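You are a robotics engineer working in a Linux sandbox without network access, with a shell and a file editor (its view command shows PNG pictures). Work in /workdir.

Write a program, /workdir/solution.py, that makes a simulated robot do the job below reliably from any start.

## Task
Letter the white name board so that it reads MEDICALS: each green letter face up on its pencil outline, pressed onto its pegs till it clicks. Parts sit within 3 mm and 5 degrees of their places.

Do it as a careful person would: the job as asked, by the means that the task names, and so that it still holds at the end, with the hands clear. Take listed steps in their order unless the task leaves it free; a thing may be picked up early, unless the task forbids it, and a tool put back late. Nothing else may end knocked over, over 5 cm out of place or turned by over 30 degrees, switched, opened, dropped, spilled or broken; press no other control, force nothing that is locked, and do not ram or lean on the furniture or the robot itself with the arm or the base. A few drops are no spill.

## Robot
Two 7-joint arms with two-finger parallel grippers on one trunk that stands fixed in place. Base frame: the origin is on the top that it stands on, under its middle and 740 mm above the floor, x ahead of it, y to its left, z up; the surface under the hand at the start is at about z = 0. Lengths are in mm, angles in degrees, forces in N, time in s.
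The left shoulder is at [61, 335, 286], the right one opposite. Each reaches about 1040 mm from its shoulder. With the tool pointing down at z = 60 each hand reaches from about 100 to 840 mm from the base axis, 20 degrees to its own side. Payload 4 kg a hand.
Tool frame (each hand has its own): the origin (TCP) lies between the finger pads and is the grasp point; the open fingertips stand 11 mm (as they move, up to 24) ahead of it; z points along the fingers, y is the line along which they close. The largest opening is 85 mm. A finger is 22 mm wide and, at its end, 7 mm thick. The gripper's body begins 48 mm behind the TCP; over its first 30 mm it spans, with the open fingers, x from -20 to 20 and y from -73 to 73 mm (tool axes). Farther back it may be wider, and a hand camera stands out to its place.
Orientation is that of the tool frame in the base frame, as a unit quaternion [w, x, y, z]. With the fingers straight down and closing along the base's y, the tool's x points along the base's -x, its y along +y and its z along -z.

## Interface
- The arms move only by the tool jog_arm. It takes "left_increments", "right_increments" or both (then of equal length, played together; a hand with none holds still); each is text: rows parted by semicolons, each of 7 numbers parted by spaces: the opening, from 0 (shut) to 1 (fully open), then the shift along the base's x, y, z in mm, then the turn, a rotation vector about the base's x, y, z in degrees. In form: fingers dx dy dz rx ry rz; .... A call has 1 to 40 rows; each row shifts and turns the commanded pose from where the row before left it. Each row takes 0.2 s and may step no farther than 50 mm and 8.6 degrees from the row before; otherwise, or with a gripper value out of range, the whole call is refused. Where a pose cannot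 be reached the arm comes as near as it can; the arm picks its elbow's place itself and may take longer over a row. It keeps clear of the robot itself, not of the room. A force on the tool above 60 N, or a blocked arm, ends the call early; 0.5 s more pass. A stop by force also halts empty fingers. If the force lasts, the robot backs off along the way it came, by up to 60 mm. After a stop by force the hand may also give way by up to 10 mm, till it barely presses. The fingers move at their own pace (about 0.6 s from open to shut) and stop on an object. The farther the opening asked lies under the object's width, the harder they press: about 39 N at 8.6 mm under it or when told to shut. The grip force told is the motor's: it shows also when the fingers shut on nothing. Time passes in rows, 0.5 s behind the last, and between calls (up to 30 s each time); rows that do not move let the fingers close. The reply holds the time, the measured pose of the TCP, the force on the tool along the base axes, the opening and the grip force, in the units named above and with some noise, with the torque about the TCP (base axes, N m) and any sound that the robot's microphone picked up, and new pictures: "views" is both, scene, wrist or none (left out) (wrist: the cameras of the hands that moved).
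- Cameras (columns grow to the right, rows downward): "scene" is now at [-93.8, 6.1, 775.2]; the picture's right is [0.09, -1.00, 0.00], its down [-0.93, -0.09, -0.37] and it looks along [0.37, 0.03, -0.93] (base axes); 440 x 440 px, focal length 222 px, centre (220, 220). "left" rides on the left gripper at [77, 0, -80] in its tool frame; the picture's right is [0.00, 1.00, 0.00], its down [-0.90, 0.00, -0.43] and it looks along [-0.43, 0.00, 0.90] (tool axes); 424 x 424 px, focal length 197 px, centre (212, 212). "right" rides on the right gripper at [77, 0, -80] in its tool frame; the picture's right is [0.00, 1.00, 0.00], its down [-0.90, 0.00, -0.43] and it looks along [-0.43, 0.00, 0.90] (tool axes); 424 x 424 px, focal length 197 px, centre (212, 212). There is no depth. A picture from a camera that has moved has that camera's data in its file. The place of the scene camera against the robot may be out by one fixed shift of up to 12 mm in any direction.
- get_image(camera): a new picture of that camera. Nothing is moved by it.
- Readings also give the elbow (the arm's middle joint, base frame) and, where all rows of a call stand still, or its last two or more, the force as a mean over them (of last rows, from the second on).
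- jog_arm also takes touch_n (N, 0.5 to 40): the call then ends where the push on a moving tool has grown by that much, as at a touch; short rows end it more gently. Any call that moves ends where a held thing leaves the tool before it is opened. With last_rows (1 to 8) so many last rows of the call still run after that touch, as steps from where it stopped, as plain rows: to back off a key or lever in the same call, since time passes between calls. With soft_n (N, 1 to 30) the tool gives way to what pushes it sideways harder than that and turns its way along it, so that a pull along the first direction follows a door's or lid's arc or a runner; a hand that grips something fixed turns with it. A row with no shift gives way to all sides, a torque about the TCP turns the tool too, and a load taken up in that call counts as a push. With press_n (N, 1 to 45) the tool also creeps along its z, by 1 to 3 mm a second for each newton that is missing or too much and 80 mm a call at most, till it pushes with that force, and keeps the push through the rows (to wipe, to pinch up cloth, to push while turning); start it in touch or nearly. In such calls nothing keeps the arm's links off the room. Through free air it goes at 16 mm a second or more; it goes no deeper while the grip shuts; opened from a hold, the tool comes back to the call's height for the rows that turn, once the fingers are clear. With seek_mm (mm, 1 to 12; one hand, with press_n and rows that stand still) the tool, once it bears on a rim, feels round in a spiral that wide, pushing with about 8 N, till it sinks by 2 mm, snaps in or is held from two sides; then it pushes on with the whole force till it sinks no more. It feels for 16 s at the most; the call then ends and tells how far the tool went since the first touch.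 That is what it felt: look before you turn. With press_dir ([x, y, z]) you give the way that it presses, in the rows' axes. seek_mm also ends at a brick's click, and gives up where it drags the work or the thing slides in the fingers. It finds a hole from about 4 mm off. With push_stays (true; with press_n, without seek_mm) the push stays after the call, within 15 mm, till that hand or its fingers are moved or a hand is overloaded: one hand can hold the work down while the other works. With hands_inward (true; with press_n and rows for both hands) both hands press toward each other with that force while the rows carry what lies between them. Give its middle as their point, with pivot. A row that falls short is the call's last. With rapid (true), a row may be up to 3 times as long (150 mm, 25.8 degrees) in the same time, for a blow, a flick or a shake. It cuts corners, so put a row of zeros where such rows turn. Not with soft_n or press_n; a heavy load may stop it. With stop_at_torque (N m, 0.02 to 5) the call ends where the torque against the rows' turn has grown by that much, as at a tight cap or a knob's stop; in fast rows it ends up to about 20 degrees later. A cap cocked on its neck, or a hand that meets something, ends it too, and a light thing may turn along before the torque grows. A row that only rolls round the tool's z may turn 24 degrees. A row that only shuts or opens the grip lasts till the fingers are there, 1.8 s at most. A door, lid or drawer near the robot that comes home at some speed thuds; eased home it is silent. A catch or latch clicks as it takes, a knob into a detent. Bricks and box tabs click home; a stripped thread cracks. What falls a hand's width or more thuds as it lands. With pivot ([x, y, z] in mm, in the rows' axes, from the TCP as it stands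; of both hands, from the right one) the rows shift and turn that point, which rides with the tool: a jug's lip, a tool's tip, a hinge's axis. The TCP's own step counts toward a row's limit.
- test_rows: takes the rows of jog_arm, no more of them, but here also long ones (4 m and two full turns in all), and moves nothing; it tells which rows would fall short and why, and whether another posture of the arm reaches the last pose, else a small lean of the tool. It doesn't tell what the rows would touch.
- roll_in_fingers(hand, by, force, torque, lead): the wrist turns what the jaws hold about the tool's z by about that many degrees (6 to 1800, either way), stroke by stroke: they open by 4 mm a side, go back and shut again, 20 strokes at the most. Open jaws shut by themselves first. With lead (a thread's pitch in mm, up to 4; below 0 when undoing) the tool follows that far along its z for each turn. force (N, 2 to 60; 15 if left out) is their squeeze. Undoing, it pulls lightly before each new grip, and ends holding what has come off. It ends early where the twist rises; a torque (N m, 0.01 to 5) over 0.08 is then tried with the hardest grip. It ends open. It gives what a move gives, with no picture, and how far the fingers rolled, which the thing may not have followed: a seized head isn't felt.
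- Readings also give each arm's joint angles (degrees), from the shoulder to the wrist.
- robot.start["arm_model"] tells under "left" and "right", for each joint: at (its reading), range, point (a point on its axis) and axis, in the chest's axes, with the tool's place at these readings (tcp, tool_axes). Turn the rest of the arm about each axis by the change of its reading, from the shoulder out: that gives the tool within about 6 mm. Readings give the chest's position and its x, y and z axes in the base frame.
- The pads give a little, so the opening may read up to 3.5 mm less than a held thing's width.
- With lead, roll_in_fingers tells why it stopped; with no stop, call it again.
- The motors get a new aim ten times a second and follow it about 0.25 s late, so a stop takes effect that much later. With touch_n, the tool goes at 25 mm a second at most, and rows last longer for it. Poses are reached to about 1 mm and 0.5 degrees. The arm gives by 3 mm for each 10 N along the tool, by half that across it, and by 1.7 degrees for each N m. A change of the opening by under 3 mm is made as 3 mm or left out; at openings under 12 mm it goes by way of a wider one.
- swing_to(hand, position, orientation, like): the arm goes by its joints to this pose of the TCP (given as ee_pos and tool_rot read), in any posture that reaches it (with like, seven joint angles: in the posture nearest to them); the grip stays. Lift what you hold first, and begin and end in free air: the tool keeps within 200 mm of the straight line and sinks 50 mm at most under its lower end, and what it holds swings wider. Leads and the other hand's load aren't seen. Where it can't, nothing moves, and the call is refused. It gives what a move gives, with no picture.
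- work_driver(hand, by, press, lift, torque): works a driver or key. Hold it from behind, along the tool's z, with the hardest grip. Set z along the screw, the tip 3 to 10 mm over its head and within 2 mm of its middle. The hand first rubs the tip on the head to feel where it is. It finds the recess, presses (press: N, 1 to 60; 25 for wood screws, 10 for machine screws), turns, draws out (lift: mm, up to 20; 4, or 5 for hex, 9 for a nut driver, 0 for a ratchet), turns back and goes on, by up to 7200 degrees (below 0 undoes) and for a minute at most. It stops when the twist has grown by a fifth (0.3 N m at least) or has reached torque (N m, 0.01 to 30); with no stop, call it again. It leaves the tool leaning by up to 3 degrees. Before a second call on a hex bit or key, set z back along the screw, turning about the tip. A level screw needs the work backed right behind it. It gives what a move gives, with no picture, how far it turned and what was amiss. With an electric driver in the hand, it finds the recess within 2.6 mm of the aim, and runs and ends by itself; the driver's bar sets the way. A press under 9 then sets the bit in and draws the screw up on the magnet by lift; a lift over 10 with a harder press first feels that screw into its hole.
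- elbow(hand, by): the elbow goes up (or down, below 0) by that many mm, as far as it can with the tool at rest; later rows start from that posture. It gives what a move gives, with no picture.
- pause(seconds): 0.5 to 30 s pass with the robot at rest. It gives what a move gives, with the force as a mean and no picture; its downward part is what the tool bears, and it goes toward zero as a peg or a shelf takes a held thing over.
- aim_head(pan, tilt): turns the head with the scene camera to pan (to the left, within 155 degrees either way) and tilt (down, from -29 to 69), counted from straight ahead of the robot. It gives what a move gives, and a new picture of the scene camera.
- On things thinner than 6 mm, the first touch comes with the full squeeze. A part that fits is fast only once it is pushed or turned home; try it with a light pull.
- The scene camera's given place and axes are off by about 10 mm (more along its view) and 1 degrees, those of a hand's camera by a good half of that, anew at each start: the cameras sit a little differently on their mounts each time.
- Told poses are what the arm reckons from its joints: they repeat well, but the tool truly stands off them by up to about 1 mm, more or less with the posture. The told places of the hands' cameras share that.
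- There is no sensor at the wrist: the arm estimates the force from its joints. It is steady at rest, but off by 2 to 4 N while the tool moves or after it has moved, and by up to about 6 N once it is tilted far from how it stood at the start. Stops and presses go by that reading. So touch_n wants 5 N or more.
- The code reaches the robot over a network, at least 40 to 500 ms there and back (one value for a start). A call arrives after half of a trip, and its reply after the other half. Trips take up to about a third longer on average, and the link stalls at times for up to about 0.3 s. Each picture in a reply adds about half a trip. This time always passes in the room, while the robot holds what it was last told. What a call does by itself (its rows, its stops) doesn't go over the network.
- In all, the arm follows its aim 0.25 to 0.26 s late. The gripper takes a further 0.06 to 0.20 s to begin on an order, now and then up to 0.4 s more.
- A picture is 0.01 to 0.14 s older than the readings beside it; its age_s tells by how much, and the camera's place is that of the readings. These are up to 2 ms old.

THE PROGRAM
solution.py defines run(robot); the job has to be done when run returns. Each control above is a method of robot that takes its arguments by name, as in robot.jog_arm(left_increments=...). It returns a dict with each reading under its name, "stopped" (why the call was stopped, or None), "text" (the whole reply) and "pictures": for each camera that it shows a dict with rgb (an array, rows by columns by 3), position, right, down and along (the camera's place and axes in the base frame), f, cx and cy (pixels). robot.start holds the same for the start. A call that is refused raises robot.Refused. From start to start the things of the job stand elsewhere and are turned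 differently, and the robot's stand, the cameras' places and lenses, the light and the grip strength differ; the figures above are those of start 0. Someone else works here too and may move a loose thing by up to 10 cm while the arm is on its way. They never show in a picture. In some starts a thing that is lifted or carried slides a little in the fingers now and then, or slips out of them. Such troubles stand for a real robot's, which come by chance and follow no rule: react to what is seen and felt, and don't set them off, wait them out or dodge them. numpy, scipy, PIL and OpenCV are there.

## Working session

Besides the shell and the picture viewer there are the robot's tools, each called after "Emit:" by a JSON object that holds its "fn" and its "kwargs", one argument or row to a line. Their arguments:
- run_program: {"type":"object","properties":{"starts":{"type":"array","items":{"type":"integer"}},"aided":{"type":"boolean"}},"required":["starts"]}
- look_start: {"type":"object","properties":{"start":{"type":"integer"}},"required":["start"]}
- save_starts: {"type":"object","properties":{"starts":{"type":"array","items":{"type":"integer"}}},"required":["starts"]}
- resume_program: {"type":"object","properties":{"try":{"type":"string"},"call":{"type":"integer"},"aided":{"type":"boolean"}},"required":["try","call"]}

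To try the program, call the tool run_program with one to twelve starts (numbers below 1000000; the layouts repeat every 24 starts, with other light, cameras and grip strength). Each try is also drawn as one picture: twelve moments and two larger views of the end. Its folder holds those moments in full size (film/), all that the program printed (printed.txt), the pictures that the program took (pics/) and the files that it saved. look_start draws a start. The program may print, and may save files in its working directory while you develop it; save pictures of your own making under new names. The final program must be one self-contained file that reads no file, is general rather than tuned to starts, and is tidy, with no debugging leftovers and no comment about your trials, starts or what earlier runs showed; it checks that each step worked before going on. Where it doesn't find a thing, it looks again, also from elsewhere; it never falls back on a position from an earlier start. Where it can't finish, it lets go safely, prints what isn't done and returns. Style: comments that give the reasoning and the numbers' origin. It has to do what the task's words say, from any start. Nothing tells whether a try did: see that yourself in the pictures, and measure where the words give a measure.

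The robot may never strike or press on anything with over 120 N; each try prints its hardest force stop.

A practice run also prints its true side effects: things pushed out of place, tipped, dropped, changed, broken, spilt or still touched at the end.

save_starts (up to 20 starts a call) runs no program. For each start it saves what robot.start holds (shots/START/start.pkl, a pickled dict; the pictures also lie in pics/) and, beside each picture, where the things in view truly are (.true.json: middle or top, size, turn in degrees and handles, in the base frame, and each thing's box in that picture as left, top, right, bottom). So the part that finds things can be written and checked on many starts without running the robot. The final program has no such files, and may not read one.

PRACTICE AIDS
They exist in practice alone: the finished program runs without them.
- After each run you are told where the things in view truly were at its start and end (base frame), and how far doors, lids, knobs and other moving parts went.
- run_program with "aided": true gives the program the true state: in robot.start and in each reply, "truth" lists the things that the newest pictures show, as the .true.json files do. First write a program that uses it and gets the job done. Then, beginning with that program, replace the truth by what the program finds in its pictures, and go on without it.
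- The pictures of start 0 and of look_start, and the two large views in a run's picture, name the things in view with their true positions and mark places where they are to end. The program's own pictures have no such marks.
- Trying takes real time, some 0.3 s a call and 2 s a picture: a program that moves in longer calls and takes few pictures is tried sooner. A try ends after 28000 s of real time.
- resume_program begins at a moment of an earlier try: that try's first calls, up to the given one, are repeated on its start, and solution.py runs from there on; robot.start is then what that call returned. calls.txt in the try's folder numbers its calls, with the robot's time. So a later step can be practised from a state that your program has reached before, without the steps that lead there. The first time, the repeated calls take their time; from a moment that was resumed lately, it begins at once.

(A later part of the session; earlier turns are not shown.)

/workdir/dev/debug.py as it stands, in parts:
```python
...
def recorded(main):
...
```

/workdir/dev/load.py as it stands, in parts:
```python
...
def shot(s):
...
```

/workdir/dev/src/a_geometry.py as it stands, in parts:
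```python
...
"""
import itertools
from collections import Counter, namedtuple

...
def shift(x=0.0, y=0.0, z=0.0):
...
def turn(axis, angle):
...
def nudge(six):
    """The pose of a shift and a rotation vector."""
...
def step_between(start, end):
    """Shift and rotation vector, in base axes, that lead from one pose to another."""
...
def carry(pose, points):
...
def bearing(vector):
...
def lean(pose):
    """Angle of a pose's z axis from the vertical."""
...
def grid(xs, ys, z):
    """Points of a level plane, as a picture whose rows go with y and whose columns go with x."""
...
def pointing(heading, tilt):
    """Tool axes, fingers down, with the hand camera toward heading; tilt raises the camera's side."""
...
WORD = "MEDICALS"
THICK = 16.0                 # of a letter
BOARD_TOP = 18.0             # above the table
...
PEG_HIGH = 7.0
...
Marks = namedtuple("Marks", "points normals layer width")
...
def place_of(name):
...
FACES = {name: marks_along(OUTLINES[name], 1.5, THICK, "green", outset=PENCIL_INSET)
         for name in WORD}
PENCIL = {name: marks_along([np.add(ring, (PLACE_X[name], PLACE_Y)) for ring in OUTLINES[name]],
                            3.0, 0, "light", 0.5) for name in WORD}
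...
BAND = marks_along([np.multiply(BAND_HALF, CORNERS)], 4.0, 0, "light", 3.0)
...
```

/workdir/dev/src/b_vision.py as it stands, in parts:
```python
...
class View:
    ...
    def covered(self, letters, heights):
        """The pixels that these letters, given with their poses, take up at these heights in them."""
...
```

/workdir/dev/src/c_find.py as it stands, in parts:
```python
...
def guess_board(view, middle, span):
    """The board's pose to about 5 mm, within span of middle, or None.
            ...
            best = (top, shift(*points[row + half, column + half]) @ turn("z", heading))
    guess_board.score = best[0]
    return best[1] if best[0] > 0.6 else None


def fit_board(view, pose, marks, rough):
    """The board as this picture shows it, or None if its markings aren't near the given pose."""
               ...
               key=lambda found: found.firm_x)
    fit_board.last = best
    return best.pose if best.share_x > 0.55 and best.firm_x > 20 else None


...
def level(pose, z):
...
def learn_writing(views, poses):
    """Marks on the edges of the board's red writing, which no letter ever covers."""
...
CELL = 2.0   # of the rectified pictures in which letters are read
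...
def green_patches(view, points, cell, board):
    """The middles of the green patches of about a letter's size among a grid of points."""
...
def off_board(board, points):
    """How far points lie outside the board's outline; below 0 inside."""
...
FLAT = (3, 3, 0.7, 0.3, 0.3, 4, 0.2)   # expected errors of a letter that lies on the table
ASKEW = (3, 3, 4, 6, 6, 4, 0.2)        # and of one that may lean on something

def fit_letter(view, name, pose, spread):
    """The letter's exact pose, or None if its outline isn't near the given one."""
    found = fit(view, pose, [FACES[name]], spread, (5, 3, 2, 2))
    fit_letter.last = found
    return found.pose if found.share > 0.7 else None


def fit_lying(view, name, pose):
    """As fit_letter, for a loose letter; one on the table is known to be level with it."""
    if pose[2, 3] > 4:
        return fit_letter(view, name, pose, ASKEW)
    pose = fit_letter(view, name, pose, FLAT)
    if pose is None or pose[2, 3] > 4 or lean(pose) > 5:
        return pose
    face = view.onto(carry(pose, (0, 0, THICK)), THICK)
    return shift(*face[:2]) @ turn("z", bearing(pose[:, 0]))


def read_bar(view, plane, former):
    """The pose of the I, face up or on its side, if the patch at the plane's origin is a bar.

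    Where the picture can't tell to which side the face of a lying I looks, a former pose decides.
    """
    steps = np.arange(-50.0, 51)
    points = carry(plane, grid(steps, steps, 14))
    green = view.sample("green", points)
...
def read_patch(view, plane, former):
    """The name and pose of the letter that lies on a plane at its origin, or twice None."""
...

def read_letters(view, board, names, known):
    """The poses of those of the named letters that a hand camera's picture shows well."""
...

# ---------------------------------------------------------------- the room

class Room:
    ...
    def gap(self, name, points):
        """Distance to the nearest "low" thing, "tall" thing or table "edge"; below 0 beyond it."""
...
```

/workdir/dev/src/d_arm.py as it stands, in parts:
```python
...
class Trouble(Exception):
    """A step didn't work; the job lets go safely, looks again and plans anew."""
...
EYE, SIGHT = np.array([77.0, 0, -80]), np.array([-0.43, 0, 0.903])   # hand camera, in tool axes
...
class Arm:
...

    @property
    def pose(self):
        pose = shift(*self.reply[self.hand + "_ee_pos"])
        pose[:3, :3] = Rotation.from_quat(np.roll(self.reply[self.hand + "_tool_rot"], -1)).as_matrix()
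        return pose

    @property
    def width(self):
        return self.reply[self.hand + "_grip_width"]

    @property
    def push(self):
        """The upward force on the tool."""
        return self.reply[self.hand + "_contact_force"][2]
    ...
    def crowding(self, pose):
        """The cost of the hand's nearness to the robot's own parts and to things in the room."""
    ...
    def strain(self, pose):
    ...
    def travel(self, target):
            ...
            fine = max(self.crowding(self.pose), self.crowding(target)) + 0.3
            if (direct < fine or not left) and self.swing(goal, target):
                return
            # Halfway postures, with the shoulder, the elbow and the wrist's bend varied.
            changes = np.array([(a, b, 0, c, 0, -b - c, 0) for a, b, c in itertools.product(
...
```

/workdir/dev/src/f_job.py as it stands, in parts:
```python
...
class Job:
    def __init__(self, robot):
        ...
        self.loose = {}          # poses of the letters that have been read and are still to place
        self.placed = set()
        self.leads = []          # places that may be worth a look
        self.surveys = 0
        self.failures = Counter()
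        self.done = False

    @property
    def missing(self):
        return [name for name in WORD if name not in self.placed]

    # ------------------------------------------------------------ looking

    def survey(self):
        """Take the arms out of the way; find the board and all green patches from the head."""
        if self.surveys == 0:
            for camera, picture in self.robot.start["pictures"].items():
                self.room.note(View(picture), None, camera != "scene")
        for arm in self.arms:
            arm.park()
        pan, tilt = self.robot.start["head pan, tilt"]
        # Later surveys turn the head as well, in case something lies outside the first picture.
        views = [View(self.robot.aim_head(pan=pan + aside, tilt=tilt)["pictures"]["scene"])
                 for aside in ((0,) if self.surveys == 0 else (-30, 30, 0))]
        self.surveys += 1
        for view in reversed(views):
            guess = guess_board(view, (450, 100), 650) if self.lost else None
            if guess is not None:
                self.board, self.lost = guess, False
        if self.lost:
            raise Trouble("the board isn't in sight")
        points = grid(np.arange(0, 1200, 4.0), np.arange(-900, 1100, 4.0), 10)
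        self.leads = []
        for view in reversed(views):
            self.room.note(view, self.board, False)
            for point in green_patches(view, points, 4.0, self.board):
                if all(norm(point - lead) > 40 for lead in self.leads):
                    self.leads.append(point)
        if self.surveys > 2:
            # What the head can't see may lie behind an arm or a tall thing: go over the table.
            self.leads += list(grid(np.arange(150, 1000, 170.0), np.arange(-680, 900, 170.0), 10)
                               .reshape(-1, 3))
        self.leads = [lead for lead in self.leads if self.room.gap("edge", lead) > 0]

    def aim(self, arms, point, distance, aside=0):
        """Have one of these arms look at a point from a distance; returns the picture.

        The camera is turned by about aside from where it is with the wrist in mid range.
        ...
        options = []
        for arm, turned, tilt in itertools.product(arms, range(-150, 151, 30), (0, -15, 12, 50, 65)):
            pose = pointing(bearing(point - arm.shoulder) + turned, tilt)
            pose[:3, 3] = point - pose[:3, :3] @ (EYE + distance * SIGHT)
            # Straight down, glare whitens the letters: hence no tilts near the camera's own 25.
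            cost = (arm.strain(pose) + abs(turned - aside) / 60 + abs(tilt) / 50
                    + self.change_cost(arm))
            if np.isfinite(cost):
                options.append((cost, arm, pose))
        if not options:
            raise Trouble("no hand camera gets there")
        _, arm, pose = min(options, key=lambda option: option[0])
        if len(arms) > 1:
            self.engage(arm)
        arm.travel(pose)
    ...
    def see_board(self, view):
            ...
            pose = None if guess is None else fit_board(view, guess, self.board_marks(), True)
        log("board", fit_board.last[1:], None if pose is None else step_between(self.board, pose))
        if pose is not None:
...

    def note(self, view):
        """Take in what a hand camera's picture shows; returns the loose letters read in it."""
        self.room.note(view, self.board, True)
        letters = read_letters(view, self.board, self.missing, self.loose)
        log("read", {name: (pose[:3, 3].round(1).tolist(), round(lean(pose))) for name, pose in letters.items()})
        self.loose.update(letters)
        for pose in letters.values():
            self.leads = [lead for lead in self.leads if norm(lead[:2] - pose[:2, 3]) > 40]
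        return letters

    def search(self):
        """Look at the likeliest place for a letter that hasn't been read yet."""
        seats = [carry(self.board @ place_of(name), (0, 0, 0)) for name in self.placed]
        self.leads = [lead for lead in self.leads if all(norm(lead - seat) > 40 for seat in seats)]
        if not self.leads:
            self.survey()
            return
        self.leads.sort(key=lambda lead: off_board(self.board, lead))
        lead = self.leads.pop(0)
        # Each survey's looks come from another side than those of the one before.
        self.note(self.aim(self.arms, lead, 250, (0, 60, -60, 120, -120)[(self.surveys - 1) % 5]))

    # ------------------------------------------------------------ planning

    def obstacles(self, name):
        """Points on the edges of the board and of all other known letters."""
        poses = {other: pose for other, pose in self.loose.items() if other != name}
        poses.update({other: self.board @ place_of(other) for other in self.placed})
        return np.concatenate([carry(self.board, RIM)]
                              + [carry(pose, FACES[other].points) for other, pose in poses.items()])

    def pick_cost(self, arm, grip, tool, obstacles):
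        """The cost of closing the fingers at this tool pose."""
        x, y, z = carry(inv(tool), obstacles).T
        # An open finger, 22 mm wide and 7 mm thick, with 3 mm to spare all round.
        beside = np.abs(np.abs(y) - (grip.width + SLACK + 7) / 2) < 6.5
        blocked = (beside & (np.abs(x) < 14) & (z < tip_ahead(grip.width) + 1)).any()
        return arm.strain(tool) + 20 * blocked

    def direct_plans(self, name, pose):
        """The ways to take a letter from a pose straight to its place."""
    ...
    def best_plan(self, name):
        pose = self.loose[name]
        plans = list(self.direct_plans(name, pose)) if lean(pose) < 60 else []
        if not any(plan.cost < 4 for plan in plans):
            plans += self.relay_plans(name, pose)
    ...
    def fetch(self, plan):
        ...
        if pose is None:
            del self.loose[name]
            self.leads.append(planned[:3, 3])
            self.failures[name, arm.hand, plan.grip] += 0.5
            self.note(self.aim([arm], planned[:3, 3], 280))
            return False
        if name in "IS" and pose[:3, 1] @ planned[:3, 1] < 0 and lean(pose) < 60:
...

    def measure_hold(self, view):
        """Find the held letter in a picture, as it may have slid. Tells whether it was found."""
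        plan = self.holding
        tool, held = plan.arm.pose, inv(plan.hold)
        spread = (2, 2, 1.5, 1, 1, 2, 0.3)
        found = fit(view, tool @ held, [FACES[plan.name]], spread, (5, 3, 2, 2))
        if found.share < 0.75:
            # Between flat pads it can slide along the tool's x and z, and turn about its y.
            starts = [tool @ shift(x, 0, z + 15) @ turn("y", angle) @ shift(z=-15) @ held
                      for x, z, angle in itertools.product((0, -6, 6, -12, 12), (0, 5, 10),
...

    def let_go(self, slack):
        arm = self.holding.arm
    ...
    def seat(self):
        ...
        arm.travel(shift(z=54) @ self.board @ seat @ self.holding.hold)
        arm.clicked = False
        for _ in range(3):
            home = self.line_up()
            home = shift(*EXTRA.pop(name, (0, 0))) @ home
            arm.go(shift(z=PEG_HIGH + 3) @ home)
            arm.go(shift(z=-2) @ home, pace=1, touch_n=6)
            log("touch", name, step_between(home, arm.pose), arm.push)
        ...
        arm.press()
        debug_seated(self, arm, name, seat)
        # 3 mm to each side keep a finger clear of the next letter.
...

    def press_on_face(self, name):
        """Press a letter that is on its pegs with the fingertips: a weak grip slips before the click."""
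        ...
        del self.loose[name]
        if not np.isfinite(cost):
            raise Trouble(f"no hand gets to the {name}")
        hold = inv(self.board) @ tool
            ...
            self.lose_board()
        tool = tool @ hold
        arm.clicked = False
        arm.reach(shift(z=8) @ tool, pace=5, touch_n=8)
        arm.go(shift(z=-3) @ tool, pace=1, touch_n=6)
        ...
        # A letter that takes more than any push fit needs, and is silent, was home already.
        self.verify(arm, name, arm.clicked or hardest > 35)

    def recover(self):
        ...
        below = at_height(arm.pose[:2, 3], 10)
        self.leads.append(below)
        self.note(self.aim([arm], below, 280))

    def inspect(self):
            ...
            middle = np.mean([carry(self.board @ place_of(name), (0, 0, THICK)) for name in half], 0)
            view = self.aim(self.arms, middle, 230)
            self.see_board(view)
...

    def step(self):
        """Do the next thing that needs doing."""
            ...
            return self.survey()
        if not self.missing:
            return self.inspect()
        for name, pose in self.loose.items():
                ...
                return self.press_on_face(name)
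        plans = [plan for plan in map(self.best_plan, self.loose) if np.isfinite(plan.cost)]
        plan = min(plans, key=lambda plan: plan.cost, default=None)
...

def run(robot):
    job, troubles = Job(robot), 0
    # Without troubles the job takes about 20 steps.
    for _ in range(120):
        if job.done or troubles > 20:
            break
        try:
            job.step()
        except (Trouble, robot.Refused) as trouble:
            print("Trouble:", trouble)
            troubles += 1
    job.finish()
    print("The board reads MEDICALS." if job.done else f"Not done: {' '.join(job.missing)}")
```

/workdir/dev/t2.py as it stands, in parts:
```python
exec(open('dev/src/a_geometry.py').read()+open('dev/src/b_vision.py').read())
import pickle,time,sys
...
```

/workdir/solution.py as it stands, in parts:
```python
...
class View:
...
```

```bash
cd /workdir; python3 - <<'EOF'
p='dev/src/c_find.py'; s=open(p).read()
s=s.replace("    guess_board.score = best[0]\n","").replace("    fit_board.last = best\n","").replace("    fit_letter.last = found\n","")
old=s[s.index("def read_letters("):s.index("# ---------------------------------------------------------------- the room")]
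new='''def read_letters(view, board, seated, known):
    """The poses of the loose letters that a hand camera's picture shows well."""
    # The seated letters are blanked, or a letter that has fallen against them would merge with them.
    view = copy.copy(view)
    blank = view.covered(seated, np.linspace(0, THICK, 9))
    view.layers = {**view.layers, "green": view.layers["green"] * (1 - blank)}
    eye = view.camera[:3, 3]
    steps = np.arange(-330, 331, CELL)
    ahead = view.onto(eye + view.camera[:3, 2], THICK)
    points = grid(ahead[0] + steps, ahead[1] + steps, THICK)
    found = {}
    for middle in green_patches(view, points, CELL, board):
        # Beyond 450 mm a stroke is under 5 pixels wide; at a flat angle the sides hide the gaps.
        if norm(middle - eye) > min(450, 2 * (eye[2] - THICK)):
            continue
        # A letter that has slipped from the fingers may lie on the board, askew on its pegs.
        raised = view.onto(middle, BOARD_TOP + THICK)
        planes = [shift(*middle[:2], 0)] if off_board(board, middle) > 0 else []
        if off_board(board, raised) < 15:
            planes.append(shift(*raised[:2], BOARD_TOP))
        for plane in planes:
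            name, pose = read_patch(view, plane, known.get("I"))
            # A part of a letter can pass for another letter, so all around it has to show.
            if name and view.clear(carry(pose, FACES[name].points * (1.2, 1.1, 1))).all():
                found[name] = pose
                break
    return {name: pose for name, pose in found.items() if name not in seated}


def face_apart(one, other):
    """The distance between the middles of a letter's face in two poses."""
    return norm(carry(one, (0, 0, THICK)) - carry(other, (0, 0, THICK)))


def lies_at(view, name, place):
    """Whether a picture shows a letter within 2 mm and 3 degrees of its place on the board."""
    # One picture tells little about depth and lean, so they are taken to be right unless it objects.
    found = fit(view, place, [FACES[name]], (0.5, 0.5, 0.3, 0.1, 0.1, 0.7, 0.2), (3, 2))
    log("lies", name, round(found.share, 2), step_between(place, found.pose))
    return (found.share > 0.7 and face_apart(place, found.pose) < 2
            and norm(step_between(place, found.pose)[3:]) < 3)


def find_hold(view, name, tool, hold, seated):
    """The tool's pose in the frame of the letter that it holds, or None if that has slid far."""
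    letter = tool @ inv(hold)
    points, normals = FACES[name][:2]
    x, y, _ = np.abs(carry(inv(hold), points)).T
    # The pads give, and hide 0.7 mm of the edges that they touch.
    pinched = (x < 12) & (y > y[x < 12].max(initial=0) - 0.8)
    points = points - 0.7 * normals * pinched[:, None]
    # An edge doesn't show against the face of another letter.
    view.layers["behind"] = view.covered(seated, [THICK])
    shows = view.sample("behind", carry(letter, points + 1.5 * normals)[None])[0] == 0
    # In this frame the pads let the letter slide along x and z, and turn about y.
    frame = shift(*hold[:2, 3]) @ turn("z", bearing(hold[:, 1]) + 90)
    marks = Marks(carry(inv(frame), points[shows]), normals[shows] @ frame[:3, :3], "green", 0.0)
    if shows.sum() < 20:
        return None
    found = fit(view, letter @ frame, [marks], (2, 1, 1.5, 0.7, 2, 1.5, 0.3), (5, 3, 2, 2))
    log("hand", name, "%.2f %.2f %.2f" % (found.share, found.share_x, shows.mean()), step_between(np.eye(4), inv(letter @ frame) @ found.pose))
    return frame @ inv(found.pose) @ tool if found.share > 0.6 and found.share_x > 0.75 else None


'''
s=s.replace(old,new)
open(p,'w').write(s)
p='dev/src/a_geometry.py'; s=open(p).read()
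s=s.replace("import itertools\n","import copy\nimport itertools\n")
open(p,'w').write(s)
p='dev/src/d_arm.py'; s=open(p).read()
s=s.replace('''            if (direct < fine or not left) and self.swing(goal, target):
                return
''','''            if direct < fine + 2 * (not left) and self.swing(goal, target):
                return
''')
open(p,'w').write(s)

p='dev/src/f_job.py'; s=open(p).read()
def rep(a,b):
    global s
    assert s.count(a)==1,(s.count(a),a)
    s=s.replace(a,b)
def between(a,b,new):
    global s
    i=s.index(a); j=s.index(b,i)
    s=s[:i]+new+s[j:]
rep('''        self.placed = set()
''','''        self.seated = set()      # letters seen on their pegs
        self.pressed = set()     # letters that have been pressed home
        self.inspected = False   # all places have been looked at since the board was last touched
''')
rep('''        self.done = False

    @property
    def missing(self):
        return [name for name in WORD if name not in self.placed]
''','''
    @property
    def missing(self):
        return [name for name in WORD if name not in self.seated]

    @property
    def undone(self):
        return [name for name in WORD if name not in self.seated & self.pressed]

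    @property
    def seated_poses(self):
        return {name: self.board @ place_of(name) for name in self.seated}
''')
between("    def survey(self):","    def aim(self",'''    def survey(self):
        """Take the arms out of the way; find the board and all green patches from above."""
        if self.surveys == 0:
            for camera, picture in self.robot.start["pictures"].items():
                self.room.note(View(picture), None, camera != "scene")
        self.surveys += 1
        for arm in self.arms:
            arm.park()
        pan, tilt = self.robot.start["head pan, tilt"]
        # Later surveys turn the head as well, in case something lies outside the first picture.
        from_head = [View(self.robot.aim_head(pan=pan + aside, tilt=tilt)["pictures"]["scene"])
                     for aside in ((0,) if self.surveys == 1 else (-30, 30, 0))][::-1]
        # The parked hands see what their arms hide from the head.
        from_hands = [arm.look() for arm in self.arms]
        for view in from_head:
            guess = guess_board(view, (450, 100), 650) if self.lost else None
            if guess is not None:
                self.board, self.lost = guess, False
        if self.lost:
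            raise Trouble("the board isn't in sight")
        points = grid(np.arange(0, 1200, 4.0), np.arange(-900, 1100, 4.0), 10)
        self.leads = []
        for view in from_head + from_hands:
            self.room.note(view, self.board, view in from_hands)
            for point in green_patches(view, points, 4.0, self.board):
                if off_board(self.board, point) > 0 and all(norm(point - lead) > 40 for lead in self.leads):
                    self.leads.append(point)
        self.leads = [lead for lead in self.leads if self.room.gap("edge", lead) > 0]
        if self.surveys > 1:
            # From afar, a letter that has fallen on the board can't be told from the seated ones.
            self.leads += list(carry(self.board, [(x, 0, 0) for x in (-150, 0, 150)]))
        log("leads", np.round(self.leads)[:, :2].tolist())

''')
rep('''        for arm, turned, tilt in itertools.product(arms, range(-150, 151, 30), (0, -15, 12, 50, 65)):
            pose = pointing(bearing(point - arm.shoulder) + turned, tilt)
            pose[:3, 3] = point - pose[:3, :3] @ (EYE + distance * SIGHT)
            # Straight down, glare whitens the letters: hence no tilts near the camera's own 25.
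            cost = (arm.strain(pose) + abs(turned - aside) / 60 + abs(tilt) / 50
                    + self.change_cost(arm))
            if np.isfinite(cost):
                options.append((cost, arm, pose))
''','''        # Straight down, glare whitens the letters: hence no tilts near the camera's own 25.
        for arm, turned, tilt, farther in itertools.product(
                arms, range(-150, 151, 30), (0, -15, 12, 50, 65), (0, 90)):
            pose = pointing(bearing(point - arm.shoulder) + turned, tilt)
            pose[:3, 3] = point - pose[:3, :3] @ (EYE + (distance + farther) * SIGHT)
            cost = (arm.strain(pose) + abs(turned - aside) / 60 + abs(tilt) / 50 + farther / 30
                    + self.change_cost(arm))
            if np.isfinite(cost) and arm.crowding(pose) < 1:
                options.append((cost, arm, pose))
''')
rep('''        log("board", fit_board.last[1:], None if pose is None else step_between(self.board, pose))''','''        log("board" if pose is not None and norm(step_between(self.board, pose)[:3]) < 5 else "BOARD", None if pose is None else step_between(self.board, pose))''')
between("    def note(self, view):","    # ------------------------------------------------------------ planning",'''    def note(self, view):
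        """Take in what a hand camera's picture shows; returns the loose letters read in it."""
        self.room.note(view, self.board, True)
        letters = read_letters(view, self.board, self.seated_poses, self.loose)
        log("read", {name: (pose[:3, 3].round(1).tolist(), round(lean(pose))) for name, pose in letters.items()})
        for name, pose in letters.items():
            self.leads = [lead for lead in self.leads if norm(lead[:2] - pose[:2, 3]) > 40]
            # A letter that has clicked isn't pulled at for a few mm, which a picture may be off by.
            if name in self.pressed and face_apart(pose, self.board @ place_of(name)) < 6:
                self.seated.add(name)
            else:
                self.pressed.discard(name)
                self.loose[name] = pose
        return letters

    def check_seats(self, view, names):
        """Note which of these letters the picture shows on their pegs."""
        board = self.see_board(view)
        for name in names:
            self.seated.discard(name)
            if board is not None and lies_at(view, name, board @ place_of(name)):
                self.seated.add(name)
                self.loose.pop(name, None)

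    def verify(self, view, names):
        """Check on letters that ought to be seated; one that isn't seen there is searched for."""
        self.check_seats(view, names)
        self.leads += [carry(self.board @ place_of(name), (0, 0, 0))
                       for name in names if name not in self.seated]

    def look_around(self, arms, point, aside=0):
        view = self.aim(arms, point, 250, aside)
        if off_board(self.board, point) < 50:
            self.check_seats(view, self.missing)
        self.note(view)

    def search(self):
        """Look at the likeliest place for a letter that hasn't been read yet."""
        if not self.leads:
            return self.survey()
        self.leads.sort(key=lambda lead: off_board(self.board, lead))
        # Each survey's looks come from another side than those of the one before.
        self.look_around(self.arms, self.leads.pop(0), (-120, 0, 60, -60, 120)[self.surveys % 5])

''')
rep('''        poses.update({other: self.board @ place_of(other) for other in self.placed})
''','''        poses.update(self.seated_poses)
''')
rep('''        plans = list(self.direct_plans(name, pose)) if lean(pose) < 60 else []
''','''        # The I's lean doesn't show in its outline; it is known only while it lies on the table.
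        direct = lean(pose) < 60 and (name != "I" or pose[2, 3] < 4)
        plans = list(self.direct_plans(name, pose)) if direct else []
''')
rep('''            self.note(self.aim([arm], planned[:3, 3], 280))
''','''            self.look_around([arm], planned[:3, 3])
''')
between("    def measure_hold(self, view):","    def let_go(self",'''    def measure_hold(self, view):
        """Find the held letter in a picture, as it may have slid. Tells whether it was found."""
        plan = self.holding
        hold = find_hold(view, plan.name, plan.arm.pose, plan.hold, self.seated_poses)
        if hold is not None:
            self.holding = plan._replace(hold=hold)
        return hold is not None

''')
rep('''        arm.clicked = False
        for _ in range(3):
            home = self.line_up()
            home = shift(*EXTRA.pop(name, (0, 0))) @ home
            arm.go(shift(z=PEG_HIGH + 3) @ home)
''','''        arm.clicked = self.inspected = False
        for _ in range(3):
            home = self.line_up()
''')
between("        debug_seated(self, arm, name, seat)","    def press_on_face",'''        if arm.clicked:
            self.pressed.add(name)
        # 3 mm to each side keep a finger clear of the next letter.
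        self.let_go(6)
        self.verify(arm.look(), name)

''')
rep('''        del self.loose[name]
        if not np.isfinite(cost):
            raise Trouble(f"no hand gets to the {name}")''','''        if not np.isfinite(cost):
            raise Trouble(f"no hand gets to the {name}")''')
rep('''        tool = tool @ hold
        arm.clicked = False
''','''        tool = tool @ hold
        arm.clicked = self.inspected = False
''')
rep('''        self.verify(arm, name, arm.clicked or hardest > 35)
''','''        if arm.clicked or hardest > 35:
            self.pressed.add(name)
        self.verify(arm.look(), name)
''')
rep('''        self.leads.append(below)
        self.note(self.aim([arm], below, 280))
''','''        self.leads.append(below)
        self.look_around([arm], below)
''')
between("            view = self.aim(self.arms, middle, 230)","    def step(self):",'''            self.verify(self.aim(self.arms, middle, 230), half)
        self.inspected = True

''')
between("        if not self.missing:\n            return self.inspect()","        plans = [plan for plan in map",'''        for name in sorted(self.seated - self.pressed):
            return self.press_on_face(name)
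        if not self.missing:
            return self.inspect()
''')
s=s[:s.index("def run(robot):")]+'''def run(robot):
    job = Job(robot)
    # Without troubles the job takes about 20 steps and one survey.
    for _ in range(150):
        if (job.inspected and not job.undone) or job.surveys > 8:
            break
        try:
            job.step()
        except (Trouble, robot.Refused) as trouble:
            print("Trouble:", trouble)
    job.finish()
    print(f"Not done: {' '.join(job.undone)}" if job.undone else f"The board reads {WORD}.")
'''
open(p,'w').write(s)
EOF
cat > dev/x5.py <<'EOF'
run = recorded(run)
EOF
cat > dev/build.sh <<'EOF'
#!/bin/bash
cd /workdir; cat dev/src/*.py dev/debug.py dev/x5.py > solution.py; python3 -m pyflakes solution.py 2>/dev/null | head; python3 -c "import solution"
EOF
chmod +x dev/build.sh; dev/build.sh
cat > dev/t16.py <<'EOF'
exec(open('dev/load.py').read())
def log(*a): print('   ',*a)
C=pickle.load(open('runs/010_start0/calls.pkl','rb'))
M={'right':nudge([-1.27,7.01,6.98,.58,.18,.36]),'left':nudge([1.74,.03,-7.71,.52,.15,.04])}
B=shift(203.54,-37.22,18)@turn('z',-83.48)
def V(i):
    (h,p),=C[i][2]['pictures'].items(); return View(p,M[h])
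vs=[V(i) for i in range(1,10) if C[i][0]=='get_image']
B0=shift(205.91,-38.33,18)@turn('z',-83.43)
W=learn_writing(vs,[fit_board(v,B0,[BAND]+list(PENCIL.values()),False) for v in vs])
for i,names in ((35,'ME'),(113,'ID'),(224,'MEDI'),(226,'CALS'),(228,'L'),(249,'L'),(251,'MEDI'),(253,'CALS'),(272,'I'),(302,'I')):
    v=V(i); b=fit_board(v,B,[BAND,W],True); print(i,b is not None)
    print([lies_at(v,n,b@place_of(n)) for n in names])
    if i==302: b302=level(b,18)
for i in range(302,345):
    if C[i][0]=='get_image':
        v=V(i); t=time.time(); r=read_letters(v,b302,{n:b302@place_of(n) for n in 'MEDCALS'},{}); print(i,v.camera[:3,3],{n:(p[:3,3],lean(p)) for n,p in r.items()},round(time.time()-t,2))
EOF
python3 dev/t16.py
```

```text
35 True
    lies M 0.93 [ 0.16 -0.18  0.29 -0.01  0.01  0.04]
    lies E 0.02 [ 1.11  0.13  0.05  0.   -0.   -0.17]
[np.True_, np.False_]
113 True
    lies I 1.0 [ 0.15 -0.24 -0.03 -0.   -0.   -0.58]
    lies D 0.0 [0. 0. 0. 0. 0. 0.]
[np.True_, np.False_]
224 True
    lies M 0.82 [ 0.05  0.06 -0.02 -0.   -0.01  0.2 ]
    lies E 0.98 [ 0.05 -0.11 -0.18  0.01 -0.01 -0.26]
    lies D 0.95 [ 0.05 -0.22  0.03 -0.01  0.    0.33]
    lies I 0.99 [ 0.19 -0.14  0.06  0.   -0.   -0.54]
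[np.True_, np.True_, np.True_, np.True_]
226 True
    lies C 0.99 [ 0.08 -0.05 -0.   -0.   -0.   -0.05]
    lies A 0.9 [ 0.11  0.08 -0.01  0.01  0.   -0.25]
    lies L 0.95 [ 0.24  0.17  0.05 -0.01  0.01 -0.37]
    lies S 0.92 [ 0.    0.03  0.01  0.   -0.   -0.12]
[np.True_, np.True_, np.True_, np.True_]
228 True
    lies L 0.94 [ 0.09  0.16 -0.01 -0.01 -0.   -0.4 ]
[np.True_]
249 True
    lies L 0.96 [ 0.09  0.33 -0.01  0.01  0.02 -0.32]
[np.True_]
251 True
    lies M 0.93 [ 0.1   0.11  0.16  0.03  0.01 -0.05]
    lies E 0.98 [ 0.05  0.22 -0.02 -0.01 -0.    0.04]
    lies D 0.97 [ 0.1  -0.11  0.11  0.01  0.    0.64]
    lies I 0.96 [ 0.01 -0.49 -0.11  0.01 -0.   -0.87]
[np.True_, np.True_, np.True_, np.True_]
253 True
    lies C 0.96 [ 0.05  0.02  0.14  0.    0.01 -0.01]
    lies A 0.96 [0.01 0.14 0.06 0.   0.   0.08]
    lies L 1.0 [ 0.04  0.15  0.03 -0.    0.   -0.18]
    lies S 0.97 [ 0.01 -0.04  0.04  0.    0.   -0.33]
[np.True_, np.True_, np.True_, np.True_]
272 True
    lies I 1.0 [-0.    0.05 -0.05  0.    0.   -0.79]
[np.True_]
302 True
    lies I 0.18 [-0.58 -3.63 -0.02  0.   -0.   -0.45]
[np.False_]
302 [196.56 -64.91 205.11] {'I': (array([184.16, -35.02,  14.92]), np.float64(1.5660214075691137))} 0.07
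306 [ 346.88 -679.45  233.25] {} 0.11
309 [ 725.33 -163.4   248.49] {} 0.05
315 [ 380.58 -583.81  232.54] {} 0.05
318 [ 690.42 -129.24  248.43] {} 0.05
324 [241.89 204.73 233.12] {} 0.09
326 [ 302.53 -167.63  200.62] {'I': (array([183.65, -36.23,  17.96]), np.float64(1.259830692788933))} 0.07
328 [ 406.92 -215.91  233.32] {} 0.07
330 [417.84 -12.3  232.73] {} 0.07
332 [ 211.93 -479.35  200.64] {} 0.04
336 [314.86  59.47 242.67] {} 0.04
339 [ 366.69 -427.13  232.96] {} 0.05
342 [377.29 245.36 242.06] {} 0.03
344 [247.45 204.46 206.18] {} 0.04
```

```bash
cd /workdir; python3 - <<'EOF'
p='dev/src/c_find.py'; s=open(p).read()
i=s.index("def fit_letter("); j=s.index("def read_bar(")
s=s[:i]+'''def fit_lying(view, name, pose):
    """A loose letter's exact pose, or None if its outline isn't near the given one."""
    base = BOARD_TOP if pose[2, 3] > BOARD_TOP / 2 else 0.0
    flat = fit(view, pose, [FACES[name]], FLAT, (5, 3, 2, 2))
    if flat.share < 0.85:
        askew = fit(view, pose, [FACES[name]], ASKEW, (5, 3, 2, 2))
        if askew.share > max(flat.share + 0.1, 0.75):
            return askew.pose
    if flat.share < 0.7:
        return None
    if flat.pose[2, 3] > base + 3.5 or lean(flat.pose) > 5:
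        return flat.pose
    # It lies flat, so its height is known better than the picture tells it.
    face = view.onto(carry(flat.pose, (0, 0, THICK)), base + THICK)
    return shift(*face[:2], base) @ turn("z", bearing(flat.pose[:, 0]))


'''+s[j:]
open(p,'w').write(s)
EOF
dev/build.sh; python3 dev/t16.py | tail -14; python3 - <<'EOF'
exec(open('/workdir/dev/load.py').read())
p,T=shot(0)
for n,t in T.items(): print(n,{k:v for k,v in t.items() if k not in('name','box')})
EOF
```

```text
302 [196.56 -64.91 205.11] {'I': (array([184.49, -35.94,  18.  ]), np.float64(0.0))} 0.06
306 [ 346.88 -679.45  233.25] {} 0.12
309 [ 725.33 -163.4   248.49] {} 0.04
315 [ 380.58 -583.81  232.54] {} 0.04
318 [ 690.42 -129.24  248.43] {} 0.04
324 [241.89 204.73 233.12] {} 0.11
326 [ 302.53 -167.63  200.62] {'I': (array([184.05, -36.49,  18.  ]), np.float64(0.0))} 0.06
328 [ 406.92 -215.91  233.32] {} 0.07
330 [417.84 -12.3  232.73] {} 0.07
332 [ 211.93 -479.35  200.64] {} 0.03
336 [314.86  59.47 242.67] {} 0.03
339 [ 366.69 -427.13  232.96] {} 0.04
342 [377.29 245.36 242.06] {} 0.03
344 [247.45 204.46 206.18] {} 0.03
name board {'centre': [206.0, -38.0, 13.0], 'size': [470.0, 140.0, 25.0], 'yaw': -83.0, 'tilt': 0, 'foot_top_z': [0.0, 25.0]}
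letter m {'centre': [402.0, -133.0, 8.0], 'size': [52.0, 54.0, 16.0], 'yaw': 145.0, 'tilt': 0, 'foot_top_z': [0.0, 16.0]}
letter e {'centre': [546.0, -142.0, 8.0], 'size': [38.0, 54.0, 16.0], 'yaw': -65.0, 'tilt': 0, 'foot_top_z': [0.0, 16.0]}
letter d {'centre': [331.0, 397.0, 8.0], 'size': [44.0, 54.0, 16.0], 'yaw': 163.0, 'tilt': 0, 'foot_top_z': [0.0, 16.0]}
letter i {'centre': [349.0, -5.0, 7.0], 'size': [13.0, 54.0, 16.0], 'yaw': 163.0, 'tilt': 90, 'foot_top_z': [0.0, 13.0]}
letter c {'centre': [357.0, -275.0, 8.0], 'size': [43.0, 54.0, 16.0], 'yaw': 60.0, 'tilt': 0, 'foot_top_z': [0.0, 16.0]}
letter a {'centre': [453.0, -248.0, 8.0], 'size': [50.0, 54.0, 16.0], 'yaw': -30.0, 'tilt': 0, 'foot_top_z': [0.0, 16.0]}
letter l {'centre': [424.0, 125.0, 8.0], 'size': [36.0, 54.0, 16.0], 'yaw': 94.0, 'tilt': 0, 'foot_top_z': [0.0, 16.0]}
letter s {'centre': [509.0, 89.0, 8.0], 'size': [40.0, 53.0, 16.0], 'yaw': -1.0, 'tilt': 0, 'foot_top_z': [0.0, 16.0]}
cross screwdriver {'centre': [348.0, -405.0, 15.0], 'size': [204.0, 34.0, 31.0], 'yaw': -180.0, 'tilt': 0, 'foot_top_z': [0.0, 31.0], 'handles': [[405.0, -405.0, 15.0]]}
steel parts dish {'centre': [640.0, -20.0, 21.0], 'size': [150.0, 146.0, 42.0], 'yaw': 90.0, 'tilt': 0, 'foot_top_z': [0.0, 42.0]}
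spring clamp {'centre': [670.0, 181.0, 12.0], 'size': [152.0, 43.0, 23.0], 'yaw': -110.0, 'tilt': 2, 'foot_top_z': [-1.0, 25.0], 'handles': [[662.0, 223.0, 12.0]]}
name slat {'centre': [468.0, -540.0, 6.0], 'size': [159.0, 31.0, 11.0], 'yaw': -90.0, 'tilt': 0, 'foot_top_z': [0.0, 11.0]}
hours slat {'centre': [406.0, -550.0, 6.0], 'size': [159.0, 31.0, 11.0], 'yaw': -90.0, 'tilt': 0, 'foot_top_z': [0.0, 11.0]}
insulating tape {'centre': [660.0, -190.0, 10.0], 'size': [62.0, 62.0, 19.0], 'yaw': 90.0, 'tilt': 0, 'foot_top_z': [0.0, 19.0]}
door sign board {'centre': [293.0, -590.0, 12.0], 'size': [230.0, 124.0, 24.0], 'yaw': -90.0, 'tilt': 0, 'foot_top_z': [0.0, 24.0]}
```

Emit:
{"fn": "run_program", "kwargs": {
  "starts": [25,32,33],
  "aided": true
}}

```text
start 25: the program ran to its end; ended at 1647 s after 659 calls; force stops 0; side effects: none; picture: runs/011_start25/film.png
truly, at the start (base frame, mm): name board middle [269.0, 60.0, 13.0], turned 83.0 degrees; letter m middle [503.0, 210.0, 8.0], turned 151.0 degrees; letter e middle [421.0, 13.0, 8.0], turned -88.0 degrees; letter d middle [552.0, 322.0, 8.0], turned -45.0 degrees; letter i middle [449.0, -178.0, 7.0], turned -23.0 degrees; letter c middle [519.0, -190.0, 8.0], turned 8.0 degrees; letter a middle [499.0, 104.0, 8.0], turned 130.0 degrees; letter l middle [335.0, 377.0, 8.0], turned 116.0 degrees; letter s middle [442.0, 385.0, 8.0], turned -108.0 degrees; spring clamp middle [670.0, 281.0, 12.0], turned -110.0 degrees; duct tape middle [640.0, 480.0, 24.0], turned 90.0 degrees; cross screwdriver middle [348.0, -305.0, 15.0], turned -180.0 degrees; insulating tape middle [660.0, -90.0, 10.0], turned 90.0 degrees; steel parts dish middle [640.0, 80.0, 21.0], turned 90.0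 degrees; name slat middle [468.0, -440.0, 6.0], turned -90.0 degrees; hours slat middle [406.0, -450.0, 6.0], turned -90.0 degrees
truly, at the end (base frame, mm): name board middle [269.0, 60.0, 13.0], turned 83.0 degrees; letter m middle [503.0, 210.0, 8.0], turned 151.0 degrees; letter e middle [275.0, -52.0, 26.0], turned 83.0 degrees; letter d middle [552.0, 322.0, 8.0], turned -45.0 degrees; letter i middle [449.0, -178.0, 7.0], turned -23.0 degrees; letter c middle [292.0, 81.0, 26.0], turned 83.0 degrees; letter a middle [299.0, 134.0, 26.0], turned 82.0 degrees; letter l middle [335.0, 377.0, 8.0], turned 116.0 degrees; letter s middle [442.0, 385.0, 8.0], turned -108.0 degrees
 60
[622 t1558] read {'I': ([458.6, -184.4, 6.5], 90)}
[622 t1558] hover I [ 18.28 -10.59   0.     0.    -0.   180.  ]
[622 t1558] PLAN I left 1.72 Grip(x=0, y=0, heading=0, width=54, pressing=inf) False tilt 60
[626 t1568] read {'I': ([440.5, -174.2, 6.5], 90)}
[626 t1568] hover I [ -18.07   10.13    0.     -0.      0.   -179.79]
[626 t1568] PLAN I right 0.6 Grip(x=0, y=0, heading=0, width=54, pressing=inf) False tilt 60
[630 t1580] read {'I': ([458.9, -184.7, 6.5], 90)}
[630 t1580] hover I [ 18.44 -10.46   0.     0.    -0.   178.66]
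[630 t1580] PLAN I right 1.35 Grip(x=0, y=0, heading=0, width=54, pressing=inf) False tilt 60
[630 t1580] via right 0.77 0.06 0.3 [ 0. -6.  0.  0.  0.  6.  0.]
[634 t1588] read {'I': ([441.7, -174.4, 6.5], 90)}
[634 t1588] hover I [ -17.28   10.35    0.     -0.      0.   -179.24]
[634 t1588] PLAN I right 0.0 Grip(x=0, y=0, heading=0, width=54, pressing=inf) False tilt 60
[634 t1588] via right 0.69 0.06 0.3 [ 0. -6.  0.  0.  0.  6.  0.]
[638 t1597] read {'I': ([458.5, -184.5, 6.5], 90)}
[638 t1597] hover I [ 16.8  -10.16   0.    -0.    -0.   179.7 ]
[638 t1597] PLAN I right 1.4 Grip(x=0, y=0, heading=0, width=54, pressing=inf) False tilt 60
[638 t1597] via right 0.67 0.06 0.3 [ 0. -6.  0.  0.  0.  6.  0.]
[642 t1606] read {'I': ([442.1, -174.3, 6.5], 90)}
[642 t1606] hover I [-16.35  10.23   0.    -0.     0.   179.87]
[642 t1606] PLAN I right 0.0 Grip(x=0, y=0, heading=0, width=54, pressing=inf) False tilt 60
[642 t1606] via right 0.71 0.06 0.3 [ 0. -6.  0.  0.  0.  6.  0.]
[646 t1615] read {'I': ([458.4, -184.4, 6.5], 90)}
[646 t1615] hover I [ 16.25 -10.13   0.     0.     0.   179.67]
[646 t1615] PLAN I right 1.35 Grip(x=0, y=0, heading=0, width=54, pressing=inf) False tilt 60
[646 t1615] via right 0.69 0.06 0.3 [ 0. -6.  0.  0.  0.  6.  0.]
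[650 t1623] read {'I': ([441.8, -174.2, 6.5], 90)}
[650 t1623] hover I [ -16.54   10.2     0.     -0.     -0.   -179.54]
[650 t1623] PLAN I right 0.0 Grip(x=0, y=0, heading=0, width=54, pressing=inf) False tilt 60
[650 t1623] via right 0.71 0.06 0.3 [ 0. -6.  0.  0.  0.  6.  0.]
[654 t1632] read {'I': ([458.8, -184.2, 6.5], 90)}
[654 t1632] hover I [ 17.    -9.99   0.     0.     0.   179.75]
[654 t1632] PLAN I right 1.37 Grip(x=0, y=0, heading=0, width=54, pressing=inf) False tilt 60
[654 t1632] via right 0.77 0.06 0.3 [ 0. -6.  0.  0.  0.  6.  0.]
[658 t1641] read {'I': ([441.8, -174.1, 6.5], 90)}
[658 t1641] hover I [ -17.07   10.09    0.      0.      0.   -179.45]
Not done: M D I L S

start 32: the program ran to its end; ended at 1505 s after 704 calls; force stops 0; side effects: none; picture: runs/011_start32/film.png
truly, at the start (base frame, mm): name board middle [536.0, 535.0, 13.0], turned -150.0 degrees; letter m middle [930.0, 702.0, 8.0], turned -177.0 degrees; letter e middle [707.0, 165.0, 8.0], turned -64.0 degrees; letter d middle [735.0, 286.0, 8.0], turned -180.0 degrees; letter i middle [597.0, 234.0, 7.0], turned 59.0 degrees; letter c middle [589.0, 126.0, 8.0], turned 57.0 degrees; letter a middle [680.0, 379.0, 8.0], turned -108.0 degrees; letter l middle [808.0, 570.0, 8.0], turned 127.0 degrees; letter s middle [770.0, 443.0, 8.0], turned -171.0 degrees; hours slat middle [322.0, 31.0, 6.0], turned -135.0 degrees; name slat middle [373.0, -6.0, 6.0], turned -135.0 degrees; cross screwdriver middle [384.0, 175.0, 15.0], turned 135.0 degrees; door sign board middle [214.0, 83.0, 12.0], turned -135.0 degrees; leaflet middle [425.0, -185.0, 133.0], turned -135.0 degrees; shutter middle [202.0, -89.0, 11.0], turned -135.0 degrees; end bar middle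 [243.0, -137.0, 8.0], turned -45.0 degrees
truly, at the end (base frame, mm): name board middle [537.0, 535.0, 13.0], turned -150.0 degrees; letter m middle [930.0, 702.0, 8.0], turned -177.0 degrees; letter e middle [623.0, 608.0, 26.0], turned -150.0 degrees; letter d middle [577.0, 582.0, 26.0], turned -150.0 degrees; letter i middle [582.0, 242.0, 7.0], turned 11.0 degrees; letter c middle [507.0, 541.0, 26.0], turned -150.0 degrees; letter a middle [461.0, 514.0, 26.0], turned -150.0 degrees; letter l middle [808.0, 570.0, 8.0], turned 127.0 degrees; letter s middle [376.0, 465.0, 26.0], turned -150.0 degrees; leaflet middle [425.0, -185.0, 133.0], turned -135.0 degrees
9.78]
[667 t1424] PLAN I left 0.02 Grip(x=0, y=0, heading=0, width=54, pressing=inf) False tilt 60
[667 t1424] via left 0.45 0.06 0.3 [ 0. -6.  0.  0.  0.  6.  0.]
[671 t1432] read {'I': ([590.6, 243.3, 6.5], 90)}
[671 t1432] hover I [  18.52    2.22    0.     -0.     -0.   -179.18]
[671 t1432] PLAN I left 1.22 Grip(x=0, y=0, heading=0, width=54, pressing=inf) False tilt 60
[671 t1432] via left 0.54 0.06 0.3 [ 0. -6.  0.  0.  0.  6.  0.]
[675 t1441] read {'I': ([572.5, 241.2, 6.5], 90)}
[675 t1441] hover I [-18.04  -2.1    0.     0.    -0.   178.99]
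[675 t1441] PLAN I left 0.02 Grip(x=0, y=0, heading=0, width=54, pressing=inf) False tilt 60
[675 t1441] via left 0.45 0.06 0.3 [ 0. -6.  0.  0.  0.  6.  0.]
[679 t1449] read {'I': ([590.6, 243.1, 6.5], 90)}
[679 t1449] hover I [  18.1     1.96    0.     -0.      0.   -179.69]
[679 t1449] PLAN I left 1.22 Grip(x=0, y=0, heading=0, width=54, pressing=inf) False tilt 60
[679 t1449] via left 0.47 0.06 0.3 [ 0. -6.  0.  0.  0.  6.  0.]
[683 t1458] read {'I': ([571.9, 241.1, 6.5], 90)}
[683 t1458] hover I [ -18.76   -2.02    0.     -0.     -0.   -179.84]
[683 t1458] PLAN I left 0.01 Grip(x=0, y=0, heading=0, width=54, pressing=inf) False tilt 60
[683 t1458] via left 0.47 0.06 0.3 [ 0. -6.  0.  0.  0.  6.  0.]
[687 t1466] read {'I': ([591.0, 243.2, 6.5], 90)}
[687 t1466] hover I [ 19.13   2.06   0.     0.     0.   179.84]
[687 t1466] PLAN I left 1.22 Grip(x=0, y=0, heading=0, width=54, pressing=inf) False tilt 60
[687 t1466] via left 0.61 0.06 0.3 [ 0. -6.  0.  0.  0.  6.  0.]
[691 t1475] read {'I': ([572.0, 241.3, 6.5], 90)}
[691 t1475] hover I [-18.95  -1.88   0.     0.    -0.   179.69]
[691 t1475] PLAN I left 0.02 Grip(x=0, y=0, heading=0, width=54, pressing=inf) False tilt 60
[691 t1475] via left 0.43 0.06 0.3 [ 0. -6.  0.  0.  0.  6.  0.]
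[695 t1484] read {'I': ([590.7, 243.2, 6.5], 90)}
[695 t1484] hover I [  18.68    1.94    0.     -0.      0.   -179.77]
[695 t1484] PLAN I left 1.22 Grip(x=0, y=0, heading=0, width=54, pressing=inf) False tilt 60
[695 t1484] via left 0.56 0.06 0.3 [ 0. -6.  0.  0.  0.  6.  0.]
[699 t1492] read {'I': ([571.7, 241.0, 6.5], 90)}
[699 t1492] hover I [-18.99  -2.2    0.     0.    -0.   179.77]
[699 t1492] PLAN I left 0.02 Grip(x=0, y=0, heading=0, width=54, pressing=inf) False tilt 60
[699 t1492] via left 0.45 0.06 0.3 [ 0. -6.  0.  0.  0.  6.  0.]
[703 t1501] read {'I': ([590.4, 243.2, 6.5], 90)}
[703 t1501] hover I [  18.63    2.21    0.      0.      0.   -179.26]
Not done: M I L

start 33: the program ran to its end; ended at 1630 s after 680 calls; force stops 0; side effects: none; picture: runs/011_start33/film.png
truly, at the start (base frame, mm): name board middle [201.0, 4.0, 13.0], turned -77.0 degrees; letter m middle [453.0, 391.0, 8.0], turned 153.0 degrees; letter e middle [500.0, 42.0, 8.0], turned 2.0 degrees; letter d middle [372.0, 66.0, 8.0], turned -144.0 degrees; letter i middle [527.0, 141.0, 7.0], turned -27.0 degrees; letter c middle [419.0, -237.0, 8.0], turned 173.0 degrees; letter a middle [444.0, -77.0, 8.0], turned -104.0 degrees; letter l middle [383.0, 285.0, 8.0], turned 59.0 degrees; letter s middle [400.0, 178.0, 8.0], turned 19.0 degrees; steel parts dish middle [640.0, -20.0, 21.0], turned 90.0 degrees; insulating tape middle [660.0, -190.0, 10.0], turned 90.0 degrees; duct tape middle [640.0, 380.0, 24.0], turned 90.0 degrees; cross screwdriver middle [348.0, -405.0, 15.0], turned -180.0 degrees; spring clamp middle [670.0, 181.0, 12.0], turned -110.0 degrees
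truly, at the end (base frame, mm): name board middle [201.0, 4.0, 13.0], turned -77.0 degrees; letter m middle [453.0, 391.0, 8.0], turned 153.0 degrees; letter e middle [429.0, 83.0, 8.0], turned -4.0 degrees; letter d middle [169.0, 56.0, 26.0], turned -77.0 degrees; letter i middle [527.0, 141.0, 7.0], turned -27.0 degrees; letter c middle [187.0, -24.0, 26.0], turned -77.0 degrees; letter a middle [199.0, -76.0, 26.0], turned -78.0 degrees; letter l middle [383.0, 285.0, 8.0], turned 59.0 degrees; letter s middle [221.0, -171.0, 26.0], turned -77.0 degrees
y=0, heading=0, width=54, pressing=inf) False tilt 60
[635 t1517] read {'I': ([535.6, 136.9, 6.5], 90)}
[635 t1517] hover I [ 14.06  -7.25   0.     0.     0.   180.  ]
[635 t1517] PLAN I right 1.17 Grip(x=0, y=0, heading=0, width=54, pressing=inf) False tilt 60
[639 t1526] read {'I': ([521.2, 144.5, 6.5], 90)}
[639 t1526] hover I [-14.43   7.64   0.     0.    -0.   178.92]
[639 t1526] PLAN I left 0.7 Grip(x=0, y=0, heading=0, width=54, pressing=inf) False tilt 60
[643 t1536] read {'I': ([536.1, 137.2, 6.5], 90)}
[643 t1536] hover I [  14.88   -7.27    0.     -0.      0.   -178.92]
[643 t1536] PLAN I right 1.17 Grip(x=0, y=0, heading=0, width=54, pressing=inf) False tilt 60
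[647 t1546] read {'I': ([521.1, 144.0, 6.5], 90)}
[647 t1546] hover I [ -14.98    6.8     0.     -0.     -0.   -180.  ]
[647 t1546] PLAN I left 0.7 Grip(x=0, y=0, heading=0, width=54, pressing=inf) False tilt 60
[651 t1556] read {'I': ([536.1, 136.6, 6.5], 90)}
[651 t1556] hover I [ 15.04  -7.37   0.     0.     0.   180.  ]
[651 t1556] PLAN I right 1.17 Grip(x=0, y=0, heading=0, width=54, pressing=inf) False tilt 60
[655 t1566] read {'I': ([521.2, 144.2, 6.5], 90)}
[655 t1566] hover I [-14.94   7.54   0.    -0.    -0.   179.16]
[655 t1566] PLAN I left 0.7 Grip(x=0, y=0, heading=0, width=54, pressing=inf) False tilt 60
[659 t1576] read {'I': ([535.9, 136.8, 6.5], 90)}
[659 t1576] hover I [  14.71   -7.37    0.      0.      0.   -178.46]
[659 t1576] PLAN I right 1.17 Grip(x=0, y=0, heading=0, width=54, pressing=inf) False tilt 60
[663 t1586] read {'I': ([521.3, 144.3, 6.5], 90)}
[663 t1586] hover I [-14.62   7.49   0.    -0.     0.   178.11]
[663 t1586] PLAN I left 0.7 Grip(x=0, y=0, heading=0, width=54, pressing=inf) False tilt 60
[667 t1596] read {'I': ([535.8, 137.0, 6.5], 90)}
[667 t1596] hover I [  14.53   -7.33    0.      0.     -0.   -178.81]
[667 t1596] PLAN I right 1.17 Grip(x=0, y=0, heading=0, width=54, pressing=inf) False tilt 60
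[671 t1605] read {'I': ([521.2, 143.9, 6.5], 90)}
[671 t1605] hover I [-14.67   6.9    0.    -0.    -0.   179.38]
[671 t1605] PLAN I left 0.7 Grip(x=0, y=0, heading=0, width=54, pressing=inf) False tilt 60
[675 t1615] read {'I': ([536.2, 136.7, 6.5], 90)}
[675 t1615] hover I [  15.09   -7.2     0.      0.      0.   -179.38]
[675 t1615] PLAN I right 1.17 Grip(x=0, y=0, heading=0, width=54, pressing=inf) False tilt 60
[679 t1625] read {'I': ([521.0, 144.2, 6.5], 90)}
[679 t1625] hover I [ -15.21    7.55    0.     -0.     -0.   -180.  ]
Not done: M E I L
```

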